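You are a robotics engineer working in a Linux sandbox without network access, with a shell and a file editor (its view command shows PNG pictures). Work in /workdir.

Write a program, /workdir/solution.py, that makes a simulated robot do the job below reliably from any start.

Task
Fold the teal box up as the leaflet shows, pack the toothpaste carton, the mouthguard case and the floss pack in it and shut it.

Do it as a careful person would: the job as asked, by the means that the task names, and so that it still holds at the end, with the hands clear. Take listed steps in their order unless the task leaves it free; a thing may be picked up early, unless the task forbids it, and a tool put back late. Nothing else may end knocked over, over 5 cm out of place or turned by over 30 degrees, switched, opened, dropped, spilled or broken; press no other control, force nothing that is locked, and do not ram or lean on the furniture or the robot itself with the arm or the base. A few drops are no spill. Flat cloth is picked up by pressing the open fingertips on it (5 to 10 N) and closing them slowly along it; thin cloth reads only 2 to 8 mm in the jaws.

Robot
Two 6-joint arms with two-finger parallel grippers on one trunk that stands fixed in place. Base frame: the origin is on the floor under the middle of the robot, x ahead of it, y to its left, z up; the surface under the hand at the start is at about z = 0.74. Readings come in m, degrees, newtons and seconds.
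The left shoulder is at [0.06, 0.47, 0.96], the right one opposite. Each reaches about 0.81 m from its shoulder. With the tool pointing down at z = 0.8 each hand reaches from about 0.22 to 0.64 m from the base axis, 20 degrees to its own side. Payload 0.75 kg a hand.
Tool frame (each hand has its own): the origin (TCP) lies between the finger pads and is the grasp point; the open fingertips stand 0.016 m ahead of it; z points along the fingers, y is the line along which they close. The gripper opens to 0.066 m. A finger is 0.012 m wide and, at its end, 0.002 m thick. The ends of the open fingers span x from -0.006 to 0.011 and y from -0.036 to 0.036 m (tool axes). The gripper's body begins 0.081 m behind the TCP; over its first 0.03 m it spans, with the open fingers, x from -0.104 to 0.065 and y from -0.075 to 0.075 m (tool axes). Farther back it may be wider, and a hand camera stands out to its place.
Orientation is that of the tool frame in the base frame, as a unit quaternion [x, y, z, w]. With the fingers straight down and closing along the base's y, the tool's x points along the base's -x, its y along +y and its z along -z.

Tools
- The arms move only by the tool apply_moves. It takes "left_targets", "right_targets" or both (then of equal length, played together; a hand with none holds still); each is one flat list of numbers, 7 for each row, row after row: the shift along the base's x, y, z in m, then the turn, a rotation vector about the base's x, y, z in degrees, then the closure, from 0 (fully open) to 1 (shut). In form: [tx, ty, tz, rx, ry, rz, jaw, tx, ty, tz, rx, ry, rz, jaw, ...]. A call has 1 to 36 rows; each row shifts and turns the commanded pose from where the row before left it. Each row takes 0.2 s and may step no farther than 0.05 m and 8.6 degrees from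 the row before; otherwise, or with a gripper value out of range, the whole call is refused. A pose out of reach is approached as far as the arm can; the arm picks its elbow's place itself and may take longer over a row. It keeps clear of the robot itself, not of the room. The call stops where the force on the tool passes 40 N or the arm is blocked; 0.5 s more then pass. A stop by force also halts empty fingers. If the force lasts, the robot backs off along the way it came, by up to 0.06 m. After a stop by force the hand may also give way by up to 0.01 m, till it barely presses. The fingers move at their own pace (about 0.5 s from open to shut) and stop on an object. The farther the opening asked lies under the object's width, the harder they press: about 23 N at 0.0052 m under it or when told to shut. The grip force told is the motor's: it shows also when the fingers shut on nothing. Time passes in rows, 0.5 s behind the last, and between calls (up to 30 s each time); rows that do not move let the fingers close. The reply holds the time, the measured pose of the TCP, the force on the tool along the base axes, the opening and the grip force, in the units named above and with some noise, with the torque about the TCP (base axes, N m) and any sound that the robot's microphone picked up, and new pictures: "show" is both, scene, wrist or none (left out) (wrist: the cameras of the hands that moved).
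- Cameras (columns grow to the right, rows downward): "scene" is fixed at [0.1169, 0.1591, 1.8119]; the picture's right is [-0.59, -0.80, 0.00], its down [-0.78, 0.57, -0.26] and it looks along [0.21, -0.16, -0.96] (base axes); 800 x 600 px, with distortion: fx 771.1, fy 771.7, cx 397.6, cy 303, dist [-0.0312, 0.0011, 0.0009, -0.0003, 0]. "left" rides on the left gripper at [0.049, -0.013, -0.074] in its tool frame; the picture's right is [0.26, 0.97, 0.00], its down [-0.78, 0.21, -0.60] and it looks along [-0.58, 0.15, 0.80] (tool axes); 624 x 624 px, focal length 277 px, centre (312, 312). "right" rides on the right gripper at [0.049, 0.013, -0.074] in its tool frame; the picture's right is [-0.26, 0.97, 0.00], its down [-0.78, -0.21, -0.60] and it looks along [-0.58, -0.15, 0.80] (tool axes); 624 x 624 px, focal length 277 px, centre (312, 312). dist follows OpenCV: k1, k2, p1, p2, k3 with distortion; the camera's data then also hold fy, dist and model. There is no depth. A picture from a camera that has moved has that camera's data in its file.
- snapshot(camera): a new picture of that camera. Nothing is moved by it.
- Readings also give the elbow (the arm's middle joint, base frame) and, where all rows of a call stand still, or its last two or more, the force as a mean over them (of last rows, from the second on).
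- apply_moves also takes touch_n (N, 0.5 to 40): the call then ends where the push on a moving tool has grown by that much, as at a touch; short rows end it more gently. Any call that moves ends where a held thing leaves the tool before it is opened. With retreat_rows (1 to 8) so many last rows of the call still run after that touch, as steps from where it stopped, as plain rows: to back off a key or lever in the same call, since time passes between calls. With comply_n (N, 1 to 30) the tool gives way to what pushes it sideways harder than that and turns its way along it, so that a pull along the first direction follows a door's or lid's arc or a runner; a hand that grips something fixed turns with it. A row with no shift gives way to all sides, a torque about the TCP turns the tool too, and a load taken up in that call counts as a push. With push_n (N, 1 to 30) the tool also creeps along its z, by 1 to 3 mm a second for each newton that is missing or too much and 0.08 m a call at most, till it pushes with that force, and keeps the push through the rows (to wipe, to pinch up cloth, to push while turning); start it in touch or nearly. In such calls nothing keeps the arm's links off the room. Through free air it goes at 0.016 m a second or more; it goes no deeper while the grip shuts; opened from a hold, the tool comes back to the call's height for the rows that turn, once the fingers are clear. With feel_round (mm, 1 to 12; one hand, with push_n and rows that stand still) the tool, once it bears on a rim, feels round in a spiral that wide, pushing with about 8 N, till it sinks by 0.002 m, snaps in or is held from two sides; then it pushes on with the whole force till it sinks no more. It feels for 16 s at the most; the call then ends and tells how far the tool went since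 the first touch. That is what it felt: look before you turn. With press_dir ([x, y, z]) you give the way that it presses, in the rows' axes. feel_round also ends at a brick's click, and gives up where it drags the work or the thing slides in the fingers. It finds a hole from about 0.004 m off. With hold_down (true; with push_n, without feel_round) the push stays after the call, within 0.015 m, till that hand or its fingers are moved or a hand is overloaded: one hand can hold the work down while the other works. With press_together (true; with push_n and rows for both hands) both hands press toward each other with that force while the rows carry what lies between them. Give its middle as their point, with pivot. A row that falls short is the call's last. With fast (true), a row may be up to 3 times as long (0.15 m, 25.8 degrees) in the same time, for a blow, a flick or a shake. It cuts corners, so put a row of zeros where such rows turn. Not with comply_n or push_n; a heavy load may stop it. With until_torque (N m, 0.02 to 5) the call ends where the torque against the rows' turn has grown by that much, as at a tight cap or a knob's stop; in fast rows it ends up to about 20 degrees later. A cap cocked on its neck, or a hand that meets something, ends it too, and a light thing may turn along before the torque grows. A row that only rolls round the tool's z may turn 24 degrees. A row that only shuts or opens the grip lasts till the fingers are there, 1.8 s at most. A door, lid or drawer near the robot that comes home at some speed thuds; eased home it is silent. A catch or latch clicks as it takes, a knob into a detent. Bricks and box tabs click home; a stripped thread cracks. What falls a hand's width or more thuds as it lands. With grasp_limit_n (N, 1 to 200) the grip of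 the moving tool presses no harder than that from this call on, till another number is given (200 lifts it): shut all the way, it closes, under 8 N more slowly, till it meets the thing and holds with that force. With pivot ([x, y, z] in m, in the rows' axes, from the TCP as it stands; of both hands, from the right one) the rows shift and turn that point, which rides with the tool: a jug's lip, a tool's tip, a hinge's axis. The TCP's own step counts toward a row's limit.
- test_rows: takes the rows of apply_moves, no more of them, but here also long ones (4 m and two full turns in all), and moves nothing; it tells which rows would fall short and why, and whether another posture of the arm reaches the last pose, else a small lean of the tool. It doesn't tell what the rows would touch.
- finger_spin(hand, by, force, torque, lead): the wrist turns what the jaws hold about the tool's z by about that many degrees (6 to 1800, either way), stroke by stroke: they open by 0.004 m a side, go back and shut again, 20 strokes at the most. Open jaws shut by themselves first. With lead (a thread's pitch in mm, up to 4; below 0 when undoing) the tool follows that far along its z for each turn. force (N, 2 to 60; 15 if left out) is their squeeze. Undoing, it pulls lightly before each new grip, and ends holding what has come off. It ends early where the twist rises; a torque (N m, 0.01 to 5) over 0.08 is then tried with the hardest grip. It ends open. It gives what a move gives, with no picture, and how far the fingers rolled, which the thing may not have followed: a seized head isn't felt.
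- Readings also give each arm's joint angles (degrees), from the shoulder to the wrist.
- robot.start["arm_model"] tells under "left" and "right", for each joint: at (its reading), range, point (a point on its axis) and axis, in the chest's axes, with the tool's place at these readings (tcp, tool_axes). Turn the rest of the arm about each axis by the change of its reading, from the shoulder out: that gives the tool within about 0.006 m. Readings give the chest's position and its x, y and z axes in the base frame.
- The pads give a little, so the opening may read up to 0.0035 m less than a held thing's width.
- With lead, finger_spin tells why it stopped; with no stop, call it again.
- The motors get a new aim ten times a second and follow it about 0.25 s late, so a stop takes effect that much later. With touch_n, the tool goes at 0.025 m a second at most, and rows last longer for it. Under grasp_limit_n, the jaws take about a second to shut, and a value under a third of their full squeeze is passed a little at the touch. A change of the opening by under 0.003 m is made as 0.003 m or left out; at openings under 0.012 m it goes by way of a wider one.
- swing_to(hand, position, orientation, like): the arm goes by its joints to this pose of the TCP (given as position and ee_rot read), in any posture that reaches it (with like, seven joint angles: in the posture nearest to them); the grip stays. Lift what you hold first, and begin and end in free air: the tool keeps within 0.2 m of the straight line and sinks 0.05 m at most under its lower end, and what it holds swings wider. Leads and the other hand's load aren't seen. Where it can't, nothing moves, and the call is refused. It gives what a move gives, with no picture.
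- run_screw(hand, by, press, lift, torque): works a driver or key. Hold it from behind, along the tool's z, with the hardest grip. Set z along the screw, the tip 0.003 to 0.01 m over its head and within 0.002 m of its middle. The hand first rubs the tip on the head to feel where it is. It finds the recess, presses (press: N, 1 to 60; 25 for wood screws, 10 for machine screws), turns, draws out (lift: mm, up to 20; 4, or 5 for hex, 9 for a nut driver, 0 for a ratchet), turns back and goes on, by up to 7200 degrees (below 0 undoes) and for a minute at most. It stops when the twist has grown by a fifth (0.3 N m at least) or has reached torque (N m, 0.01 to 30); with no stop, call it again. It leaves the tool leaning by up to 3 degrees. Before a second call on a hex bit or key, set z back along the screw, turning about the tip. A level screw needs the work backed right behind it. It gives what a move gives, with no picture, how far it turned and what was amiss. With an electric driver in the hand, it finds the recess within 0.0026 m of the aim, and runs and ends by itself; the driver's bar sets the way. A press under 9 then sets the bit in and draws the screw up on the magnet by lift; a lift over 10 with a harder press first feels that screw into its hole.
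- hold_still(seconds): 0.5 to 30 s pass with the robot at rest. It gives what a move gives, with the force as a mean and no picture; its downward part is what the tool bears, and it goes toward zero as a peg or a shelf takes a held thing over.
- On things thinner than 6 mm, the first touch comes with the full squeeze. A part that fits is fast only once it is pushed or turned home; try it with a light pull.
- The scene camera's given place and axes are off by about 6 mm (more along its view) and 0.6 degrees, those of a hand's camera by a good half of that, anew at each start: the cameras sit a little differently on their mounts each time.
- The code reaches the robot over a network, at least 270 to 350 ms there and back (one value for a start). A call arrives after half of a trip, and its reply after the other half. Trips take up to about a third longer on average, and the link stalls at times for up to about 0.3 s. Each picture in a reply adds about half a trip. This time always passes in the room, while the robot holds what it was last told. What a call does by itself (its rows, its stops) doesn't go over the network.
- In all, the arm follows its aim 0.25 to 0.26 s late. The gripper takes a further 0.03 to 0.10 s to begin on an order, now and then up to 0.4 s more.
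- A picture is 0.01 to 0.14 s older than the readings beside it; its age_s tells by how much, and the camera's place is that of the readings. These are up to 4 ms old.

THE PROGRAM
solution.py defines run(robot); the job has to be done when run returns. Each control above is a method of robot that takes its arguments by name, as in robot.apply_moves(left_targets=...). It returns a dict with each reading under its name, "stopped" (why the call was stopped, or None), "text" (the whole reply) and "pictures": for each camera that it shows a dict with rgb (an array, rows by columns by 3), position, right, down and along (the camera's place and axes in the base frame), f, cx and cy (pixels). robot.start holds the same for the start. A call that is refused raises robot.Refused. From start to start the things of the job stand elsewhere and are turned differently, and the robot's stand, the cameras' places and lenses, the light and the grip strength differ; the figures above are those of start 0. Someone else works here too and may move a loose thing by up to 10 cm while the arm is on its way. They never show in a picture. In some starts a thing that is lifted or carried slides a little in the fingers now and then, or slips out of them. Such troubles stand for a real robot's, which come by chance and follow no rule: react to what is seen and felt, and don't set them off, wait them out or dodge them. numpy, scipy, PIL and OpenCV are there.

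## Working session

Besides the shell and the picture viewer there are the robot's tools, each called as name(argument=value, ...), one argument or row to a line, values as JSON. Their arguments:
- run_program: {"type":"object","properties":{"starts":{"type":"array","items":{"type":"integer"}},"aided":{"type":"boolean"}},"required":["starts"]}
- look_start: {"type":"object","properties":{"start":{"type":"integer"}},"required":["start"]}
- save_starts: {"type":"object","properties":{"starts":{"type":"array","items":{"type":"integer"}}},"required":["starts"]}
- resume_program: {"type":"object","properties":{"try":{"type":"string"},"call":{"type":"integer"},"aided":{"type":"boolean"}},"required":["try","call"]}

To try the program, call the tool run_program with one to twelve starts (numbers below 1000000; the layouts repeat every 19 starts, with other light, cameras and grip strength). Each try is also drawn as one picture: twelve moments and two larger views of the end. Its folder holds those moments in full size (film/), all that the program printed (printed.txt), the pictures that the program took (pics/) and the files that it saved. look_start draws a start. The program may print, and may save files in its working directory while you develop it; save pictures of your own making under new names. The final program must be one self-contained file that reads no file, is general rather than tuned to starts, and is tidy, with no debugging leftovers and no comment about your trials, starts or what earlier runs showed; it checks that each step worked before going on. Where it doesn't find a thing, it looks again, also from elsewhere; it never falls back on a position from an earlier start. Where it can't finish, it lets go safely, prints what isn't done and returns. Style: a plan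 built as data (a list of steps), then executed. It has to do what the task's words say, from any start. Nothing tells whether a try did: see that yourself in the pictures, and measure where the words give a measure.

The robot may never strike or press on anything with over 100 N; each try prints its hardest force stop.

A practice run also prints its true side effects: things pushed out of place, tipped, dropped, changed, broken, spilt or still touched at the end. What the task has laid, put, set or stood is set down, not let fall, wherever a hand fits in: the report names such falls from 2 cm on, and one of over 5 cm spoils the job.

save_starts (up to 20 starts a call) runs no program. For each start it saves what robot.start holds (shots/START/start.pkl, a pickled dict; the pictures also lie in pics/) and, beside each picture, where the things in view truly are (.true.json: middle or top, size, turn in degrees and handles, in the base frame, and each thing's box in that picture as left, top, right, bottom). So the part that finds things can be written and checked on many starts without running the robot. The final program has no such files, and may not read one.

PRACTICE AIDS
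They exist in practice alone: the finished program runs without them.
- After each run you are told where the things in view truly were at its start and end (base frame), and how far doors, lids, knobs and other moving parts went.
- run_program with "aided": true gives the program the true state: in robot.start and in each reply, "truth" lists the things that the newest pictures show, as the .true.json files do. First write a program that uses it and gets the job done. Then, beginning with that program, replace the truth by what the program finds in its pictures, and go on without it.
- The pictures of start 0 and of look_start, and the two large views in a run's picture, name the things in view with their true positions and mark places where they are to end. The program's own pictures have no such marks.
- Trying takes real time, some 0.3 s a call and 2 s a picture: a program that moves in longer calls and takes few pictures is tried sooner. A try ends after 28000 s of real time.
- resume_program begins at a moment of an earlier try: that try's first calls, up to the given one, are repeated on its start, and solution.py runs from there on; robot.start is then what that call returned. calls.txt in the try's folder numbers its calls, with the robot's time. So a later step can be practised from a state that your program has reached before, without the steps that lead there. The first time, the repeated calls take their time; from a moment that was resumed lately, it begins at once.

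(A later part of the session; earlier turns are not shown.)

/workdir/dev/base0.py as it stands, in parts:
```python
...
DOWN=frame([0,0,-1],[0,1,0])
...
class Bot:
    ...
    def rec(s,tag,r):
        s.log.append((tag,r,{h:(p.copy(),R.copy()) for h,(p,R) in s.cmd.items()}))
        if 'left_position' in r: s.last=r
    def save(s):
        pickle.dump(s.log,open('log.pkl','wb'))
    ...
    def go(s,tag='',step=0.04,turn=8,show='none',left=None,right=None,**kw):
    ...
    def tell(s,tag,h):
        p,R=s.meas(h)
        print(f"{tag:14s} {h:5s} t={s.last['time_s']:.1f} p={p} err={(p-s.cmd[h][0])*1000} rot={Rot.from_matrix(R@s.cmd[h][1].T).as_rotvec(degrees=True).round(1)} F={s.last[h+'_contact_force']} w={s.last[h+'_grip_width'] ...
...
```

View /workdir/v/a.png

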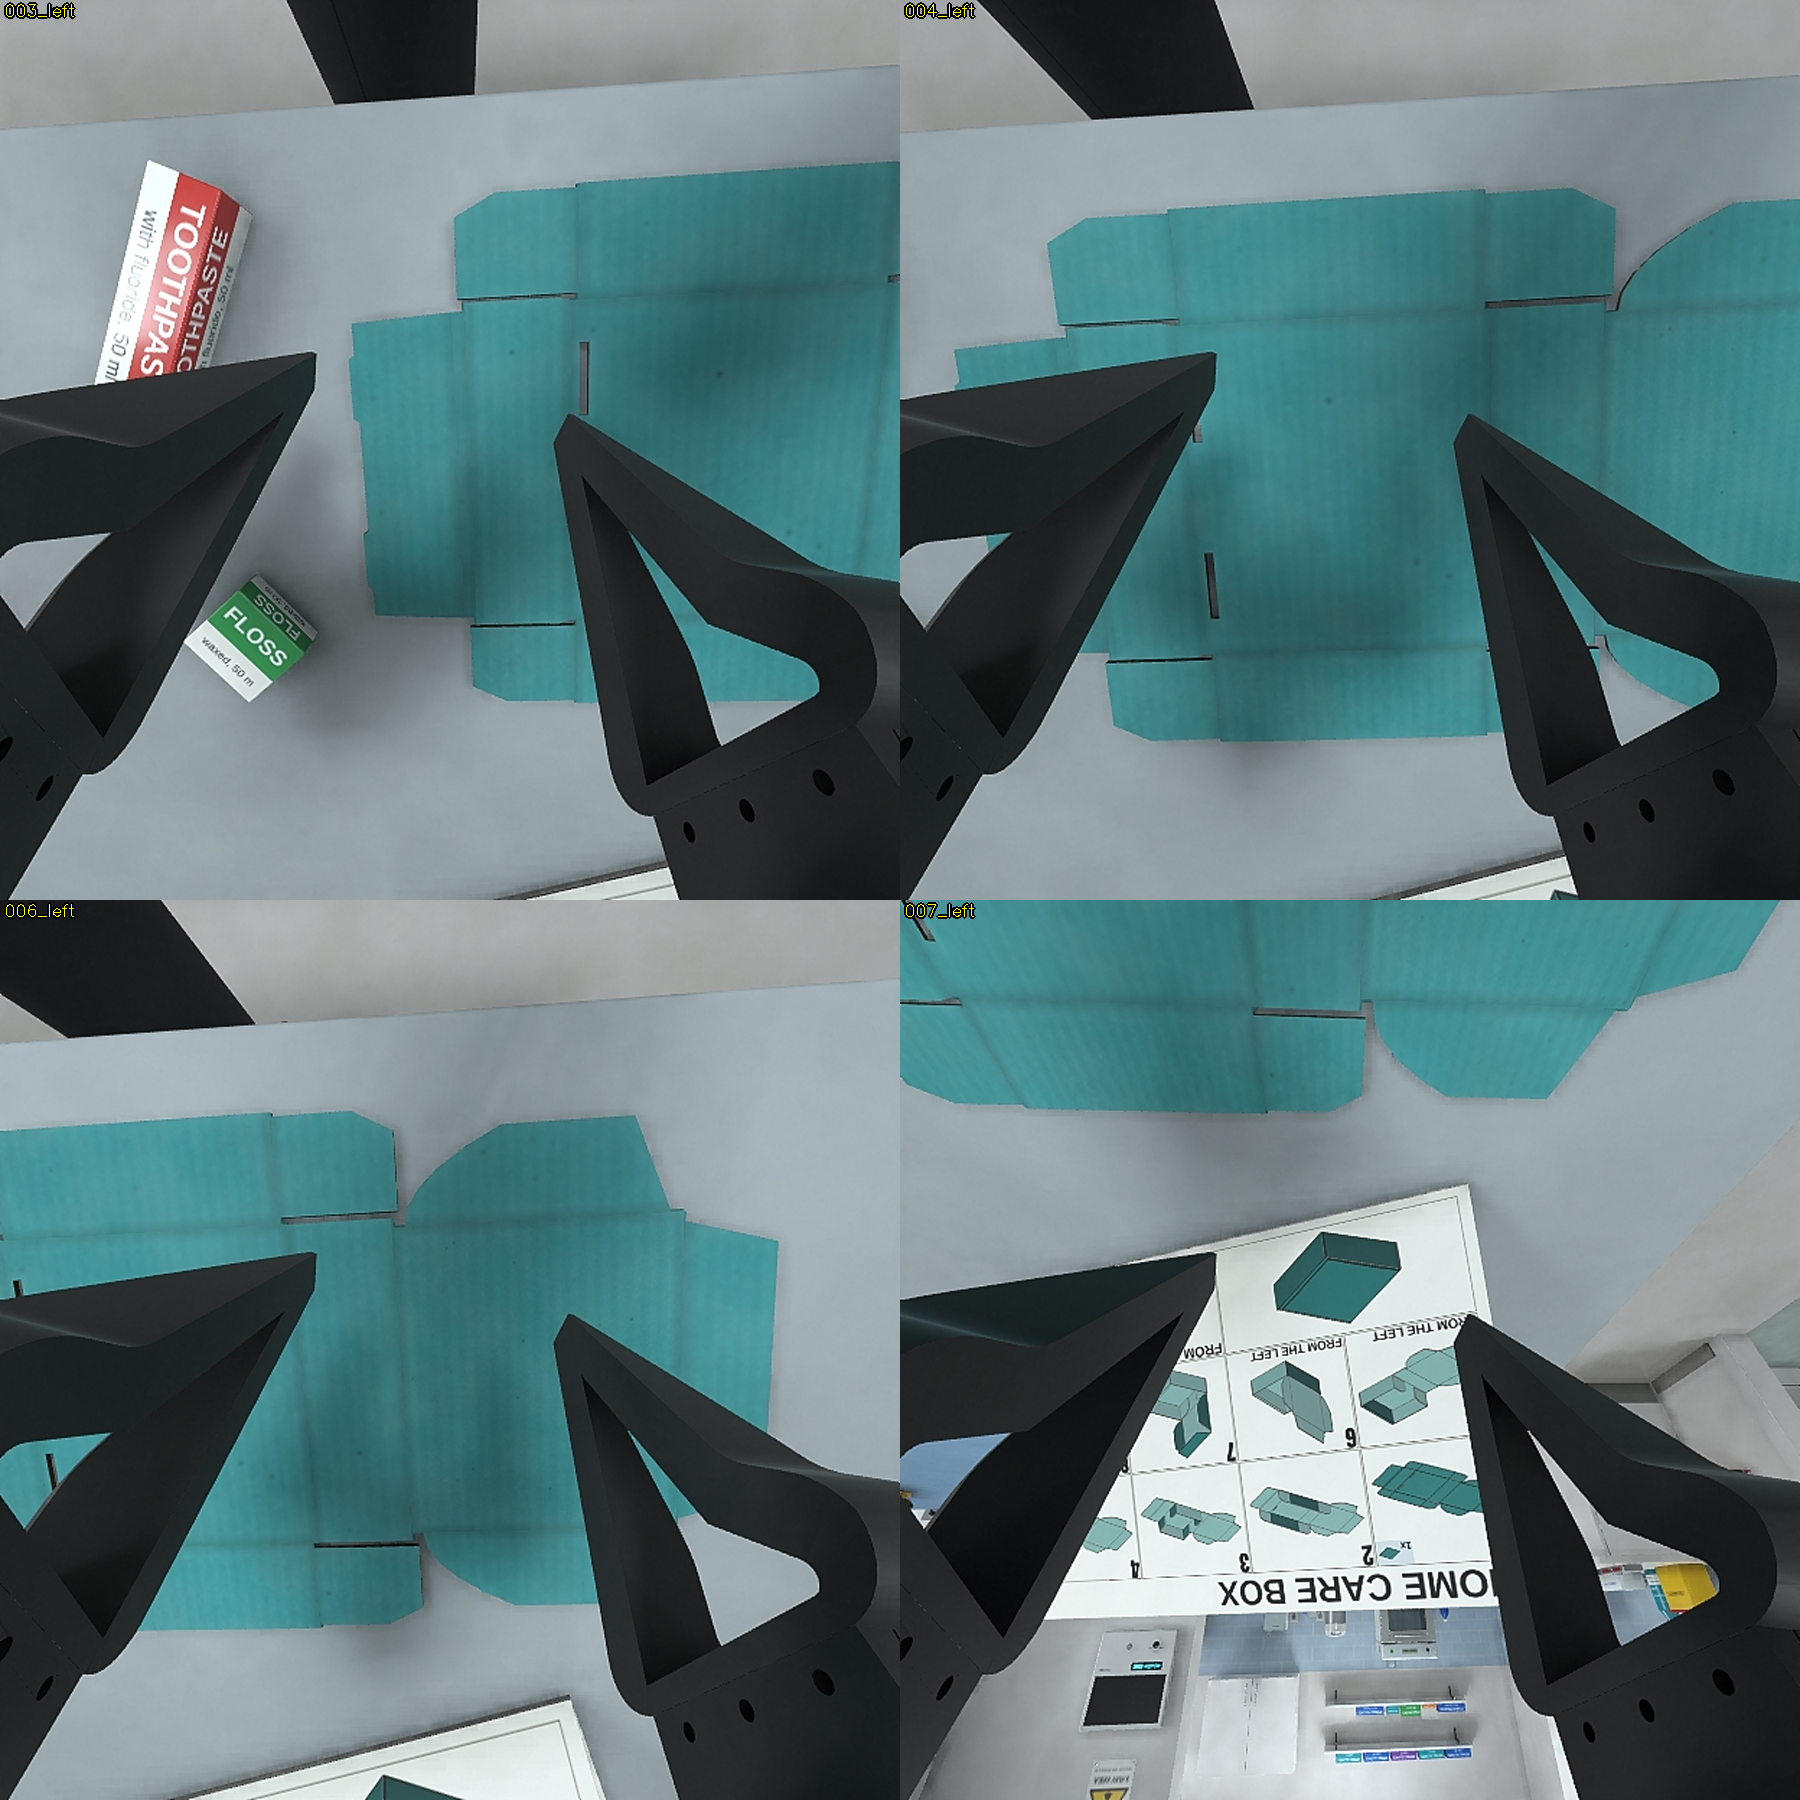

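View /workdir/v/b.png

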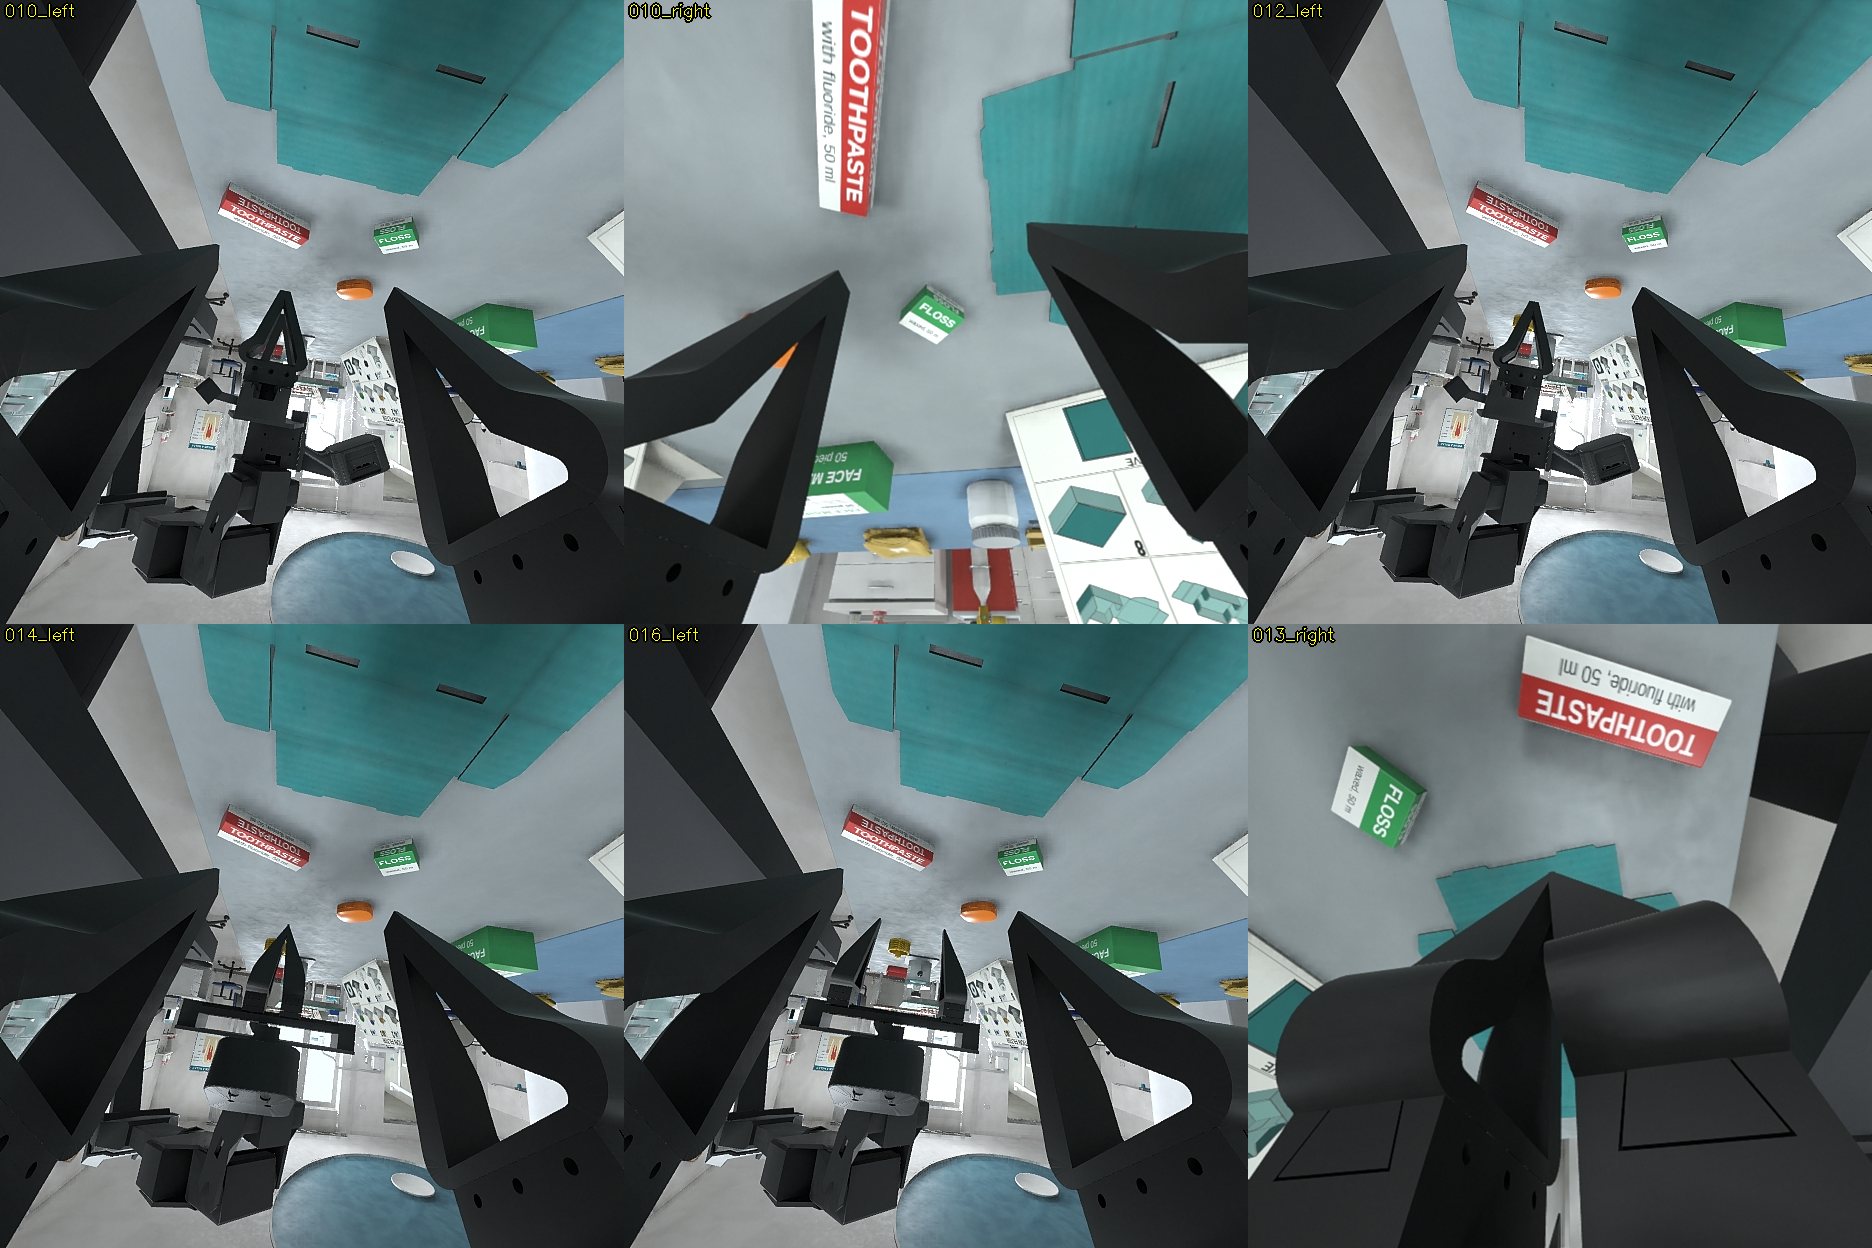

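```bash
cd /workdir; cat > dev/rect0.py <<'EOF'
import cv2, numpy as np, json
P='runs/002_start14/pics/'
K=np.array([[276.6,0,311.5],[0,276.6,311.5],[0,0,1]])
s=624/900
pts={'004':[((1168,209),(-139.5,-73.2)),((1484,190),(-139.5,73.2)),((1220,741),(139.5,-73.2)),((1487,735),(139.5,73.2)),((1178,321),(-86.5,-73.2)),((1486,304),(-86.5,73.2))],
     '003':[((576,183),(-139.5,-73.2)),((575,702),(139.5,-73.2)),((576,296),(-86.5,-73.2)),((574,624),(86.5,-73.2)),((888,279),(-86.5,73.2))],
     '006':[((272,1113),(-139.5,73.2)),((322,1627),(139.5,73.2)),((282,1221),(-86.5,73.2)),((315,1545),(86.5,73.2)),((683,1210),(-82,273.2))]}
outs=[]
for k,v in pts.items():
    uv=np.array([[(a[0]%900)*s,(a[1]%900)*s] for a,b in v])
    X=np.array([[b[0],b[1],0] for a,b in v],float)
    ok,r,t=cv2.solvePnP(X,uv,K,None,flags=cv2.SOLVEPNP_IPPE)
    r,t=cv2.solvePnPRefineLM(X,uv,K,None,r,t)
    pr=cv2.projectPoints(X,r,t,K,None)[0][:,0]
    R=cv2.Rodrigues(r)[0]
    j=json.load(open(P+k+'_left.json'))
    print(k,np.abs(pr-uv).max(),(-R.T@t).ravel()+[402,191,743],j['position'],R[2],j['along'],R[0],j['right'])
    im=cv2.imread(P+k+'_left.png')
    ys,xs=np.meshgrid(np.arange(-200,330,1/3),np.arange(-150,150,1/3))
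    Q=np.stack([xs,ys,0*xs],-1)@R.T+t.ravel()
    o=cv2.remap(im,(Q[...,0]/Q[...,2]*276.6+311.5).astype('f4'),(Q[...,1]/Q[...,2]*276.6+311.5).astype('f4'),cv2.INTER_CUBIC)
    for y in range(-200,330,20):
        cv2.line(o,((y+200)*3,0),((y+200)*3,900),(0,0,255) if y%100==0 else (90,90,160),1); cv2.putText(o,str(y),((y+200)*3+2,12),0,0.4,(0,0,0))
    for x in range(-140,150,20):
        cv2.line(o,(0,(x+150)*3),(1590,(x+150)*3),(0,0,255) if x%100==0 else (90,90,160),1); cv2.putText(o,str(x),(2,(x+150)*3-2),0,0.4,(0,0,0))
    outs.append(o)
cv2.imwrite('v/a.png',np.hstack([outs[1][:,:600],outs[0][:,600:900],outs[2][:,900:]]))
EOF
python3 dev/rect0.py
```

```text
004 1.952435138567381 [356.3714623  202.26755701 941.1540306 ] [0.3609, 0.2004, 0.9382] [ 0.12331425 -0.02662176 -0.99201052] [0.1181, 0.0134, -0.9929] [ 0.04740507  0.99865692 -0.02090732] [-0.0014, 0.9999, 0.0134]Traceback (most recent call last):
  File "/workdir/dev/rect0.py", line 13, in <module>
    r,t=cv2.solvePnPRefineLM(X,uv,K,None,r,t)
        ~~~~~~~~~~~~~~~~~~~~^^^^^^^^^^^^^^^^^
cv2.error: OpenCV(4.12.0) /io/opencv/modules/calib3d/src/solvepnp.cpp:729: error: (-215:Assertion failed) !_rvec.empty() && !_tvec.empty() in function 'solvePnPRefine'
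```

View /workdir/v/a.png

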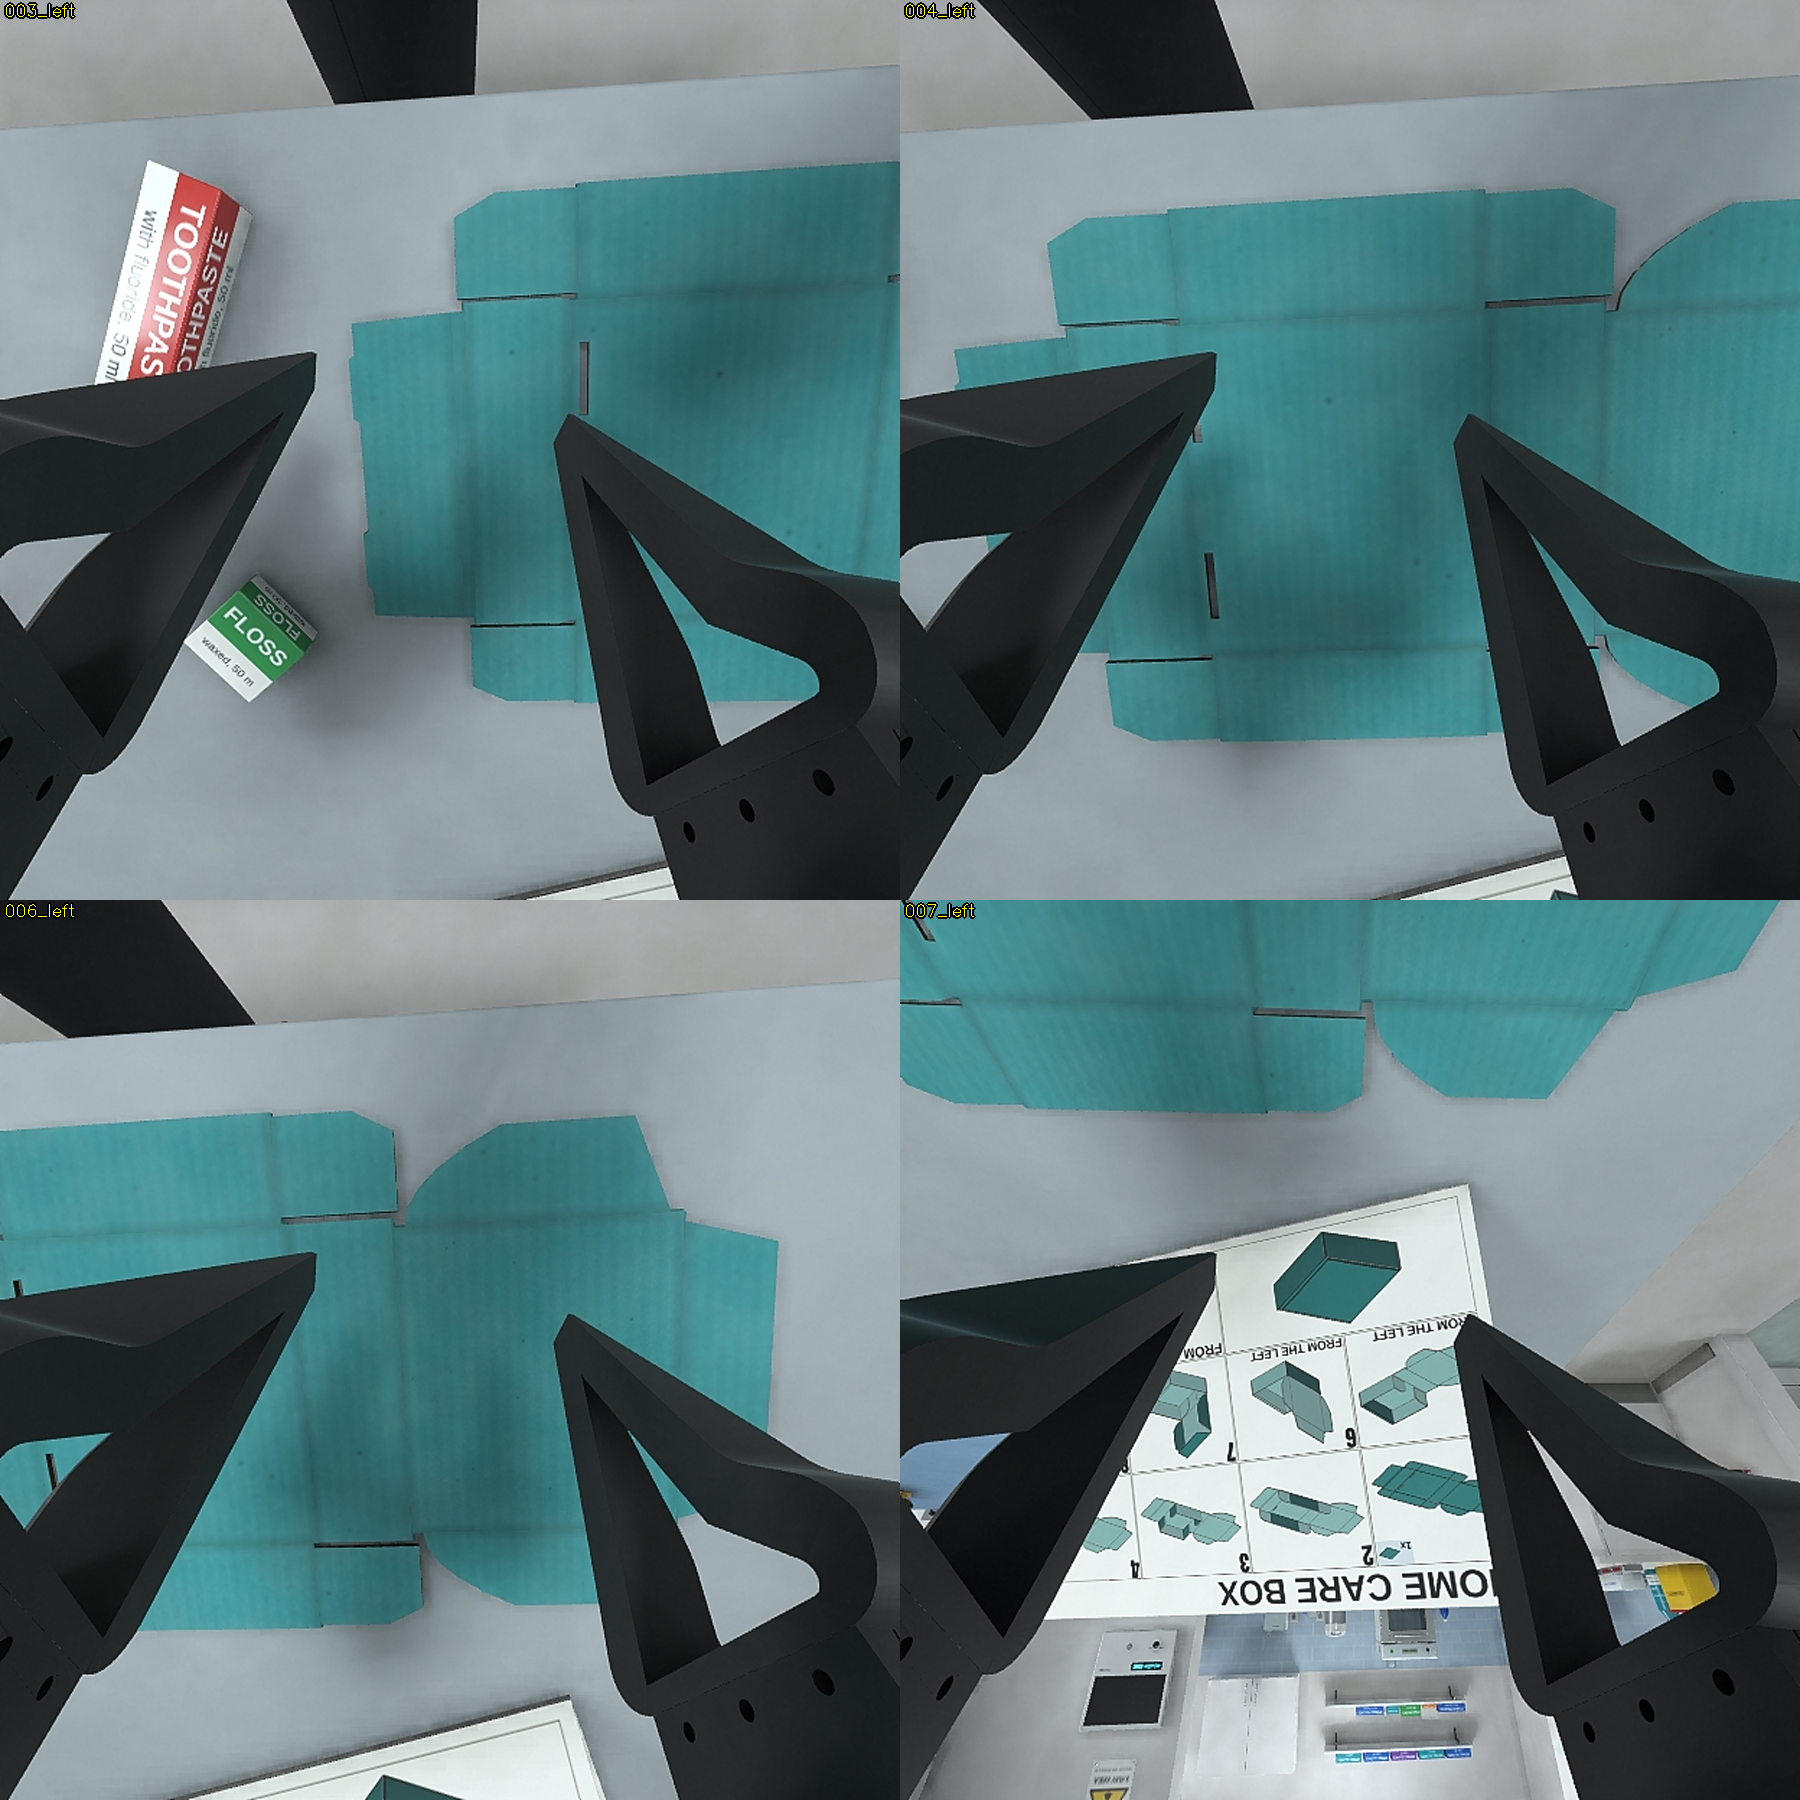

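```bash
cd /workdir; sed -i 's/cv2.SOLVEPNP_IPPE/cv2.SOLVEPNP_SQPNP/' dev/rect0.py; python3 dev/rect0.py && cp v/a.png v/c.png
```

```text
004 1.9524352501097724 [356.37146235 202.26755745 941.15403059] [0.3609, 0.2004, 0.9382] [ 0.12331425 -0.02662176 -0.99201052] [0.1181, 0.0134, -0.9929] [ 0.04740507  0.99865692 -0.02090733] [-0.0014, 0.9999, 0.0134]
003 2.507510135682992 [355.6913596   63.02780567 952.11581365] [0.3617, 0.0558, 0.9494] [ 0.15482615 -0.05280827 -0.98652935] [0.1517, 0.0006, -0.9884] [ 0.04734669  0.9978196  -0.04598203] [-0.0029, 1.0, 0.0002]
006 1.746163591625134 [358.64697588 349.94252936 949.42687985] [0.362, 0.3518, 0.9446] [ 0.12066772 -0.02344252 -0.99241612] [0.1173, -0.0011, -0.9931] [ 0.05099198  0.9985477  -0.01738725] [-0.0021, 1.0, -0.0013]
```

View /workdir/v/c.png

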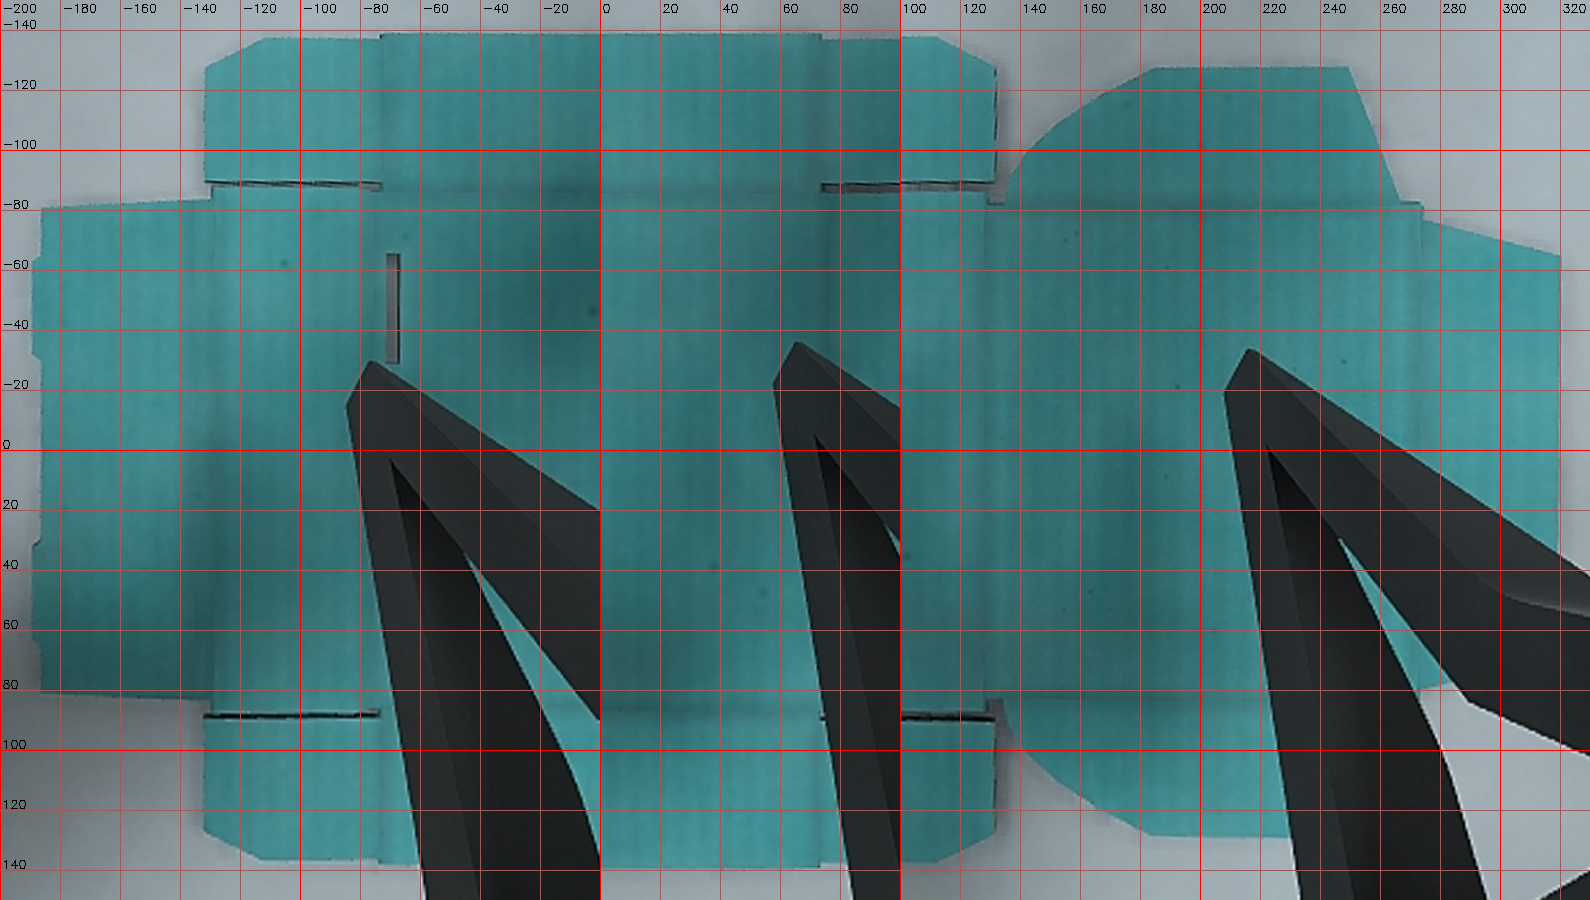

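```bash
cd /workdir/dev; cat > kin.py <<'EOF'
SIGN={'left':np.array([-1,1,1,-1,1,-1]),'right':np.ones(6)}
SH={'left':np.array([0.06,0.47,0.96]),'right':np.array([0.06,-0.47,0.96])}
UP=np.array([0.05955,0,0.3]); FORE=0.3; HAND=0.2
def rz(a): c,s=np.cos(a),np.sin(a); return np.array([[c,-s,0],[s,c,0],[0,0,1.]])
def ry(a): c,s=np.cos(a),np.sin(a); return np.array([[c,0,s],[0,1.,0],[-s,0,c]])
def rx(a): c,s=np.cos(a),np.sin(a); return np.array([[1.,0,0],[0,c,-s],[0,s,c]])
def fk(h,q,jac=False):
    R1=rz(q[0]); R2=R1@ry(q[1]); e=SH[h]+R2@UP; R3=R2@ry(q[2]); w=e+R3[:,2]*FORE
    R4=R3@rz(q[3]); R5=R4@ry(q[4]); R=R5@rz(q[5]); p=w+R[:,2]*HAND
    if not jac: return p,R
    ax=np.array([[0,0,1],R1[:,1],R1[:,1],R3[:,2],R4[:,1],R[:,2]]); at=np.array([SH[h],SH[h],e,w,w,w])
    return p,R,np.vstack([np.cross(ax,p-at).T,ax.T])
def ik(h,p,R,near):
    w=p-R[:,2]*HAND-SH[h]; q1=np.arctan2(w[1],w[0]); r=np.hypot(w[0],w[1]); d=np.hypot(r,w[2]); L=np.linalg.norm(UP); off=np.arctan2(UP[0],UP[2])
    c=(d*d-L*L-FORE**2)/(2*L*FORE)
    b=np.arccos(np.clip(c,-1,1)); a=np.arctan2(r,w[2])-np.arctan2(FORE*np.sin(b),L+FORE*np.cos(b))
    q2=a-off; q3=b+off
    M=(rz(q1)@ry(q2+q3)).T@R; best=None
    for s in(1,-1):
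        q=np.array([q1,q2,q3,np.arctan2(s*M[1,2],s*M[0,2]),s*np.arccos(np.clip(M[2,2],-1,1)),np.arctan2(s*M[2,1],-s*M[2,0])])
        q[[3,5]]+=2*np.pi*np.round((near[[3,5]]-q[[3,5]])/(2*np.pi))
        if best is None or np.abs(q-near).sum()<np.abs(best-near).sum(): best=q
    return best
def qread(h,r): return np.radians(np.array(r[h+'_joint angles'])[[0,1,3,4,5,6]])*SIGN[h]
EOF
cat base0.py kin.py > /tmp/l.py; cat >> /tmp/l.py <<'EOF'
L=pickle.load(open('../runs/002_start14/log.pkl','rb'))
prev={}
for tag,r,cmd in L:
    if 'left_position' not in r: continue
    for h in('left','right'):
        q=qread(h,r); p,R,J=fk(h,q,True)
        qc=ik(h,*cmd[h],q)
        tau=J.T@np.r_[r[h+'_contact_force'],r[h+'_moment']]
        if h=='left' or tag in('see','away'): print(tag,h,r['time_s'],'fk',((p-r[h+'_position'])*1000).round(1),'dq',np.degrees(q-prev.get(h,q)).round(0),'err',np.degrees(q-qc).round(2),'tau',tau.round(2))
        prev[h]=q
EOF
python3 /tmp/l.py
```

```text
start left 0.0 fk [-0.3 -0.  -0.4] dq [0. 0. 0. 0. 0. 0.] err [-0.01  0.01  0.05 -0.03 -0.01 -0.02] tau [ 0.17  0.17  0.05  0.03 -0.09 -0.02]
away left 2.6 fk [ 0.3  0.2 -0.3] dq [ 49. -36.  27.  -0.   9.  49.] err [-0.03  0.85 -0.02 -0.5   0.17 -0.03] tau [-0.07  1.39  0.82  0.05 -0.99 -0.01]
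away right 2.6 fk [-0.2 -0.  -0.4] dq [-47. -34.  29.   1.   4. -47.] err [-0.56  1.15 -1.28  0.8   0.43 -0.56] tau [ 0.26 -0.49 -4.14  0.22 -2.66  0.01]
blank left 7.2 fk [ 0.1 -0.3  0. ] dq [-53.  77. -72. -20.  13. -39.] err [ 0.32 -1.63  3.07  0.26 -1.68  0.58] tau [-1.73  2.69  5.45  0.39  4.44  0.01]
blank left 9.1 fk [-0.1  0.  -0. ] dq [ 12. -20.  40.   5. -14.  17.] err [-0.02  1.69 -0.02 -0.47  0.05 -0.1 ] tau [ 0.86  0.15 -4.46 -0.43 -3.22 -0.02]
blank left 10.9 fk [ 0.2  0.1 -0.2] dq [ 17. -11.  18.   7.  -4.  16.] err [ 0.28  1.2  -0.25 -0.51  0.56  0.21] tau [ 0.18  0.6  -3.91 -0.4  -2.68 -0.06]
leaf left 13.4 fk [-0.   0.1 -0.2] dq [ -9. -14.  -3.  21. -28. -23.] err [ 0.52  1.38  0.61 -1.44  0.56  1.41] tau [ 0.06  3.55  2.05 -0.28  0.28 -0.05]
leaf left 15.5 fk [-0.  -0.4  0.4] dq [-15.  17. -29.   4.  13. -13.] err [ 0.63 -0.73  0.76 -0.93 -0.44  1.26] tau [ 1.44  1.24  5.05 -0.19  3.53 -0.01]
back left 17.8 fk [-0.1  0.  -0.4] dq [  3. -23.  28. -16.  11.  -2.] err [ 0.05  1.69 -0.74 -0.   -0.46  0.35] tau [ 0.09  0.04 -4.38  0.14 -3.37  0.02]
see left 21.1 fk [ 0.  -0.1 -0.2] dq [  2.   2.  13. -40. -29. 115.] err [ 0.48 -0.03 -0.22 -0.49  1.48  0.32] tau [-1.65  0.36  3.43  0.48  1.89  0.03]
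see right 21.1 fk [-0.1  0.1 -0.6] dq [ 51.  60. -50.  -1. -10.  51.] err [-0.21 -1.54  2.67  0.2  -1.32 -0.21] tau [-0.25  2.35  6.37 -0.06  4.28 -0.02]
see left 23.2 fk [-0.4 -0.  -0.2] dq [ 0.  0.  0. -0.  0.  0.] err [ 0.48 -0.03 -0.22 -0.69  1.48  0.42] tau [-1.25 -0.37  2.51  0.4   1.61  0.08]
see right 23.2 fk [ 0.3 -0.1 -0. ] dq [ 0.  0. -1. -0.  0.  0.] err [-0.11 -1.24  1.97 -0.1  -1.02  0.09] tau [ 0.19  0.76  3.69 -0.07  3.07 -0.05]
see left 27.4 fk [-0.3 -0.1 -0.6] dq [ 0.  0. -0.  0.  0.  0.] err [ 0.48  0.07 -0.32 -0.69  1.48  0.52] tau [-0.97 -0.92  1.23  0.13  1.08  0.04]
see right 27.4 fk [ 0.3 -0.   0.2] dq [ -0.   1.  -2.   1.   2. -90.] err [-0.41  0.06 -0.23  1.    0.98 -0.41] tau [0.29 2.11 5.56 0.14 3.91 0.03]
see left 29.8 fk [0.4 0.2 0. ] dq [ 0.  0. -0.  0.  0.  0.] err [ 0.58  0.07 -0.42 -0.69  1.48  0.52] tau [-1.01 -0.46  1.37  0.1   1.03  0.02]
see right 29.8 fk [ 0.3 -0.2  0.2] dq [ 0.  0. -0.  0.  0. -0.] err [-0.41  0.26 -0.53  1.    1.18 -0.61] tau [ 0.35 -1.59 -1.07  0.19  0.09  0.02]
```

```bash
cd /workdir/dev; cat > p2.py <<'EOF'
def run(robot):
    b=Bot(robot)
    def step(h,d,tag,show='none',n=1,**kw):
        p,R=b.cmd[h]
        b.go(tag,show=show,**{h:[(p+np.array(d)*(i+1)/n,R,None) for i in range(n)]},**kw)
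    try:
        b.go('go',left=[([0.36,0.14,0.86],DOWN,None)],right=[([0.36,-0.3,1.0],DOWN,None)],show='wrist')
        for i in range(3): step('left',[0,0,0],'zero')
        r=robot.hold_still(seconds=3); b.rec('hold',r); b.tell('hold','left')
        step('left',[0,0,0],'zero',show='wrist')
        for ax in (2,0,1):
            for sg in (-1,1,1,-1):
                for i in range(4):
                    d=np.zeros(3); d[ax]=sg*0.003
                    step('left',d,f'ax{ax}{sg:+d}',show='wrist' if i==3 else 'none')
        b.go('down',left=[([0.36,0.14,0.78],DOWN,None)],show='wrist')
        for i in range(10): step('left',[0,0,-0.004],'press',show='wrist' if i%2 else 'none')
        for i in range(10): step('left',[0,0,0.004],'release',show='wrist' if i%2 else 'none')
    finally:
        b.save()
EOF
cat base0.py kin.py p2.py > ../solution.py
```

```text
(no output)
```

run_program(
  starts=[1],
  aided=true,
)

```text
start 1: the program ran to its end; ended at 88 s after 75 calls; force stops 0; side effects: none; picture: runs/003_start1/film.png
truly, at the start (base frame, m): teal box middle [0.346, 0.132, 0.741], turned -2.0 degrees; toothpaste carton middle [0.464, -0.172, 0.753], turned -1.0 degrees; teal box inside top [0.346, 0.134, 0.743], turned -2.0 degrees; mouthguard case middle [0.338, -0.139, 0.752], turned -31.0 degrees; floss pack middle [0.526, -0.018, 0.75], turned 177.0 degrees; teal box back wall middle [0.35, 0.235, 0.741], turned to -0.0 degrees (shut 90.0, open 0.0); teal box inner wall middle [0.341, -0.031, 0.741], turned to -0.0 degrees (shut 90.0, open 0.0); teal box wall top middle [0.342, -0.001, 0.741], turned to -0.0 degrees (shut 90.0, open 0.0); teal box right back ear middle [0.463, 0.23, 0.741], turned to 0.0 degrees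 (shut 90.0, open 0.0); teal box right side middle [0.459, 0.128, 0.741], turned to -0.0 degrees (shut 90.0, open 0.0); teal box front wall middle [0.343, 0.029, 0.741], turned to -0.0 degrees (shut 90.0, open 0.0); teal box lid middle [0.353, 0.333, 0.741], turned to 0.0 degrees (shut 90.0, open 0.0); teal box left back ear middle [0.237, 0.238, 0.741], turned to 0.0 degrees (shut 90.0, open 0.0); teal box left side middle [0.233, 0.136, 0.741], turned to -0.0 degrees (shut 90.0, open 0.0); teal box right lid wing middle [0.456, 0.333, 0.741], turned to 0.0 degrees (shut 90.0, open 0.0); teal box left front ear middle [0.23, 0.033, 0.741], turned to -0.0 degrees (shut 90.0, open 0.0)
truly, at the end (base frame, m): teal box middle [0.344, 0.134, 0.742], turned -2.0 degrees; toothpaste carton middle [0.464, -0.172, 0.753], turned -1.0 degrees; teal box inside top [0.344, 0.136, 0.743], turned -2.0 degrees; mouthguard case middle [0.338, -0.139, 0.752], turned -31.0 degrees; floss pack middle [0.526, -0.018, 0.75], turned 177.0 degrees; teal box back wall middle [0.348, 0.237, 0.742], turned to -0.0 degrees (shut 90.0, open 0.0); teal box right side middle [0.457, 0.13, 0.742], turned to 0.0 degrees (shut 90.0, open 0.0); teal box front wall middle [0.34, 0.031, 0.742], turned to 0.0 degrees (shut 90.0, open 0.0); teal box left side middle [0.231, 0.139, 0.742], turned to 0.0 degrees (shut 90.0, open 0.0); teal box right back ear middle [0.461, 0.232, 0.742], turned to 0.0 degrees (shut 90.0, open 0.0); teal box wall top middle [0.339, 0.001, 0.742], turned to -0.0 degrees (shut 90.0, open 0.0); teal box left back ear middle [0.235, 0.241, 0.742], turned to 0.0 degrees (shut 90.0, open 0.0); teal box right front ear middle [0.453, 0.027, 0.742], turned to 0.0 degrees (shut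 90.0, open 0.0); teal box left front ear middle [0.227, 0.036, 0.742], turned to 0.0 degrees (shut 90.0, open 0.0); teal box inner wall middle [0.338, -0.028, 0.742], turned to -0.0 degrees (shut 90.0, open 0.0); teal box lid middle [0.352, 0.335, 0.741], turned to 0.0 degrees (shut 90.0, open 0.0)
truly, parts that move: teal box back wall turns from 90 (shut) to 0 (open) degrees: -0 at the start, -0 to -0 on the way, -0 at the end; teal box inner wall turns from 90 (shut) to 0 (open) degrees: -0 at the start, -0 to -0 on the way, -0 at the end; teal box wall top turns from 90 (shut) to 0 (open) degrees: -0 at the start, -0 to -0 on the way, -0 at the end; teal box right back ear turns from 90 (shut) to 0 (open) degrees: 0 at the start, 0 to 0 on the way, 0 at the end; teal box right side turns from 90 (shut) to 0 (open) degrees: -0 at the start, -0 to -0 on the way, 0 at the end; teal box front wall turns from 90 (shut) to 0 (open) degrees: -0 at the start, -0 to -0 on the way, 0 at the end; teal box lid turns from 90 (shut) to 0 (open) degrees: 0 at the start, 0 to 0 on the way, 0 at the end; teal box left back ear turns from 90 (shut) to 0 (open) degrees: 0 at the start, 0 to 0 on the way, 0 at the end
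47.7]
press          left  t=71.9 p=[0.3592 0.1416 0.7621] err=[-0.8  1.6  6.1] rot=[-0.3 -0.5 -0.1] F=[1.9, -2.0, 4.8] w=0.066 q=[47.7, 35.9, 0.0, 97.5, -0.1, 45.9, 47.7]
press          left  t=73.1 p=[0.3591 0.1415 0.7589] err=[-0.9  1.5  6.9] rot=[-0.5 -0.6 -0.1] F=[2.1, -1.6, 9.3] w=0.066 q=[47.7, 36.3, 0.0, 97.6, -0.1, 45.5, 47.7]
press          left  t=74.2 p=[0.3592 0.1415 0.7588] err=[-0.8  1.5 10.8] rot=[-0.5 -0.6 -0.1] F=[0.0, 0.8, 15.4] w=0.066 q=[47.7, 36.3, 0.0, 97.6, -0.1, 45.4, 47.7]
press          left  t=75.4 p=[0.3594 0.1414 0.7588] err=[-0.6  1.4 14.8] rot=[-0.5 -0.6  0. ] F=[-2.6, 1.9, 21.3] w=0.066 q=[47.7, 36.3, 0.0, 97.6, -0.1, 45.4, 47.8]
press          left  t=76.5 p=[0.3596 0.1413 0.7588] err=[-0.4  1.3 18.8] rot=[-0.5 -0.7  0.1] F=[-6.4, 6.1, 28.4] w=0.066 q=[47.7, 36.3, 0.0, 97.6, -0.2, 45.3, 47.9]
release        left  t=77.7 p=[0.3597 0.1412 0.7588] err=[-0.3  1.2 14.8] rot=[-0.6 -0.7  0.2] F=[-7.5, 6.8, 22.7] w=0.066 q=[47.7, 36.3, 0.0, 97.6, -0.2, 45.2, 48.0]
release        left  t=78.8 p=[0.3597 0.1411 0.7589] err=[-0.3  1.1 10.9] rot=[-0.6 -0.8  0.2] F=[-1.2, 1.4, 17.1] w=0.066 q=[47.7, 36.3, 0.0, 97.6, -0.2, 45.2, 48.0]
release        left  t=80.1 p=[0.3597 0.1411 0.7589] err=[-0.3  1.1  6.9] rot=[-0.6 -0.7  0.2] F=[0.6, 0.6, 9.3] w=0.066 q=[47.7, 36.3, 0.0, 97.6, -0.2, 45.3, 48.0]
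release        left  t=81.1 p=[0.3595 0.1412 0.759 ] err=[-0.5  1.2  3. ] rot=[-0.5 -0.7  0.1] F=[4.6, -4.4, 2.9] w=0.0658 q=[47.7, 36.3, 0.0, 97.6, -0.2, 45.3, 47.9]
release        left  t=82.4 p=[0.3582 0.1423 0.7592] err=[-1.8  2.3 -0.8] rot=[-0.2 -0.3  0.1] F=[4.1, -4.0, -1.4] w=0.066 q=[47.7, 36.3, 0.0, 97.6, -0.1, 45.8, 47.9]
release        left  t=83.4 p=[0.3569 0.1437 0.7595] err=[-3.1  3.7 -4.5] rot=[0.2 0.  0.1] F=[5.4, -4.6, -4.4] w=0.066 q=[47.7, 36.2, 0.0, 97.6, -0.1, 46.4, 47.9]
release        left  t=84.7 p=[0.3555 0.1455 0.7599] err=[-4.5  5.5 -8.1] rot=[0.7 0.5 0.1] F=[5.0, -3.3, -6.4] w=0.066 q=[47.7, 36.2, 0.0, 97.6, -0.1, 47.1, 47.9]
release        left  t=85.8 p=[0.3544 0.1466 0.7598] err=[ -5.6   6.6 -12.2] rot=[1.  0.8 0.1] F=[4.6, -5.7, -8.8] w=0.066 q=[47.7, 36.1, 0.0, 97.6, -0.1, 47.5, 47.9]
release        left  t=87.0 p=[0.3538 0.1472 0.7634] err=[ -6.2   7.2 -12.6] rot=[1.3 0.9 0.1] F=[2.5, -2.6, -8.4] w=0.066 q=[47.7, 35.7, 0.0, 97.6, -0.1, 48.2, 47.9]
release        left  t=88.1 p=[0.3537 0.1473 0.7669] err=[ -6.3   7.3 -13.1] rot=[1.3 0.9 0.1] F=[2.4, -2.8, -8.0] w=0.066 q=[47.7, 35.3, 0.0, 97.6, -0.1, 48.7, 47.9]
```

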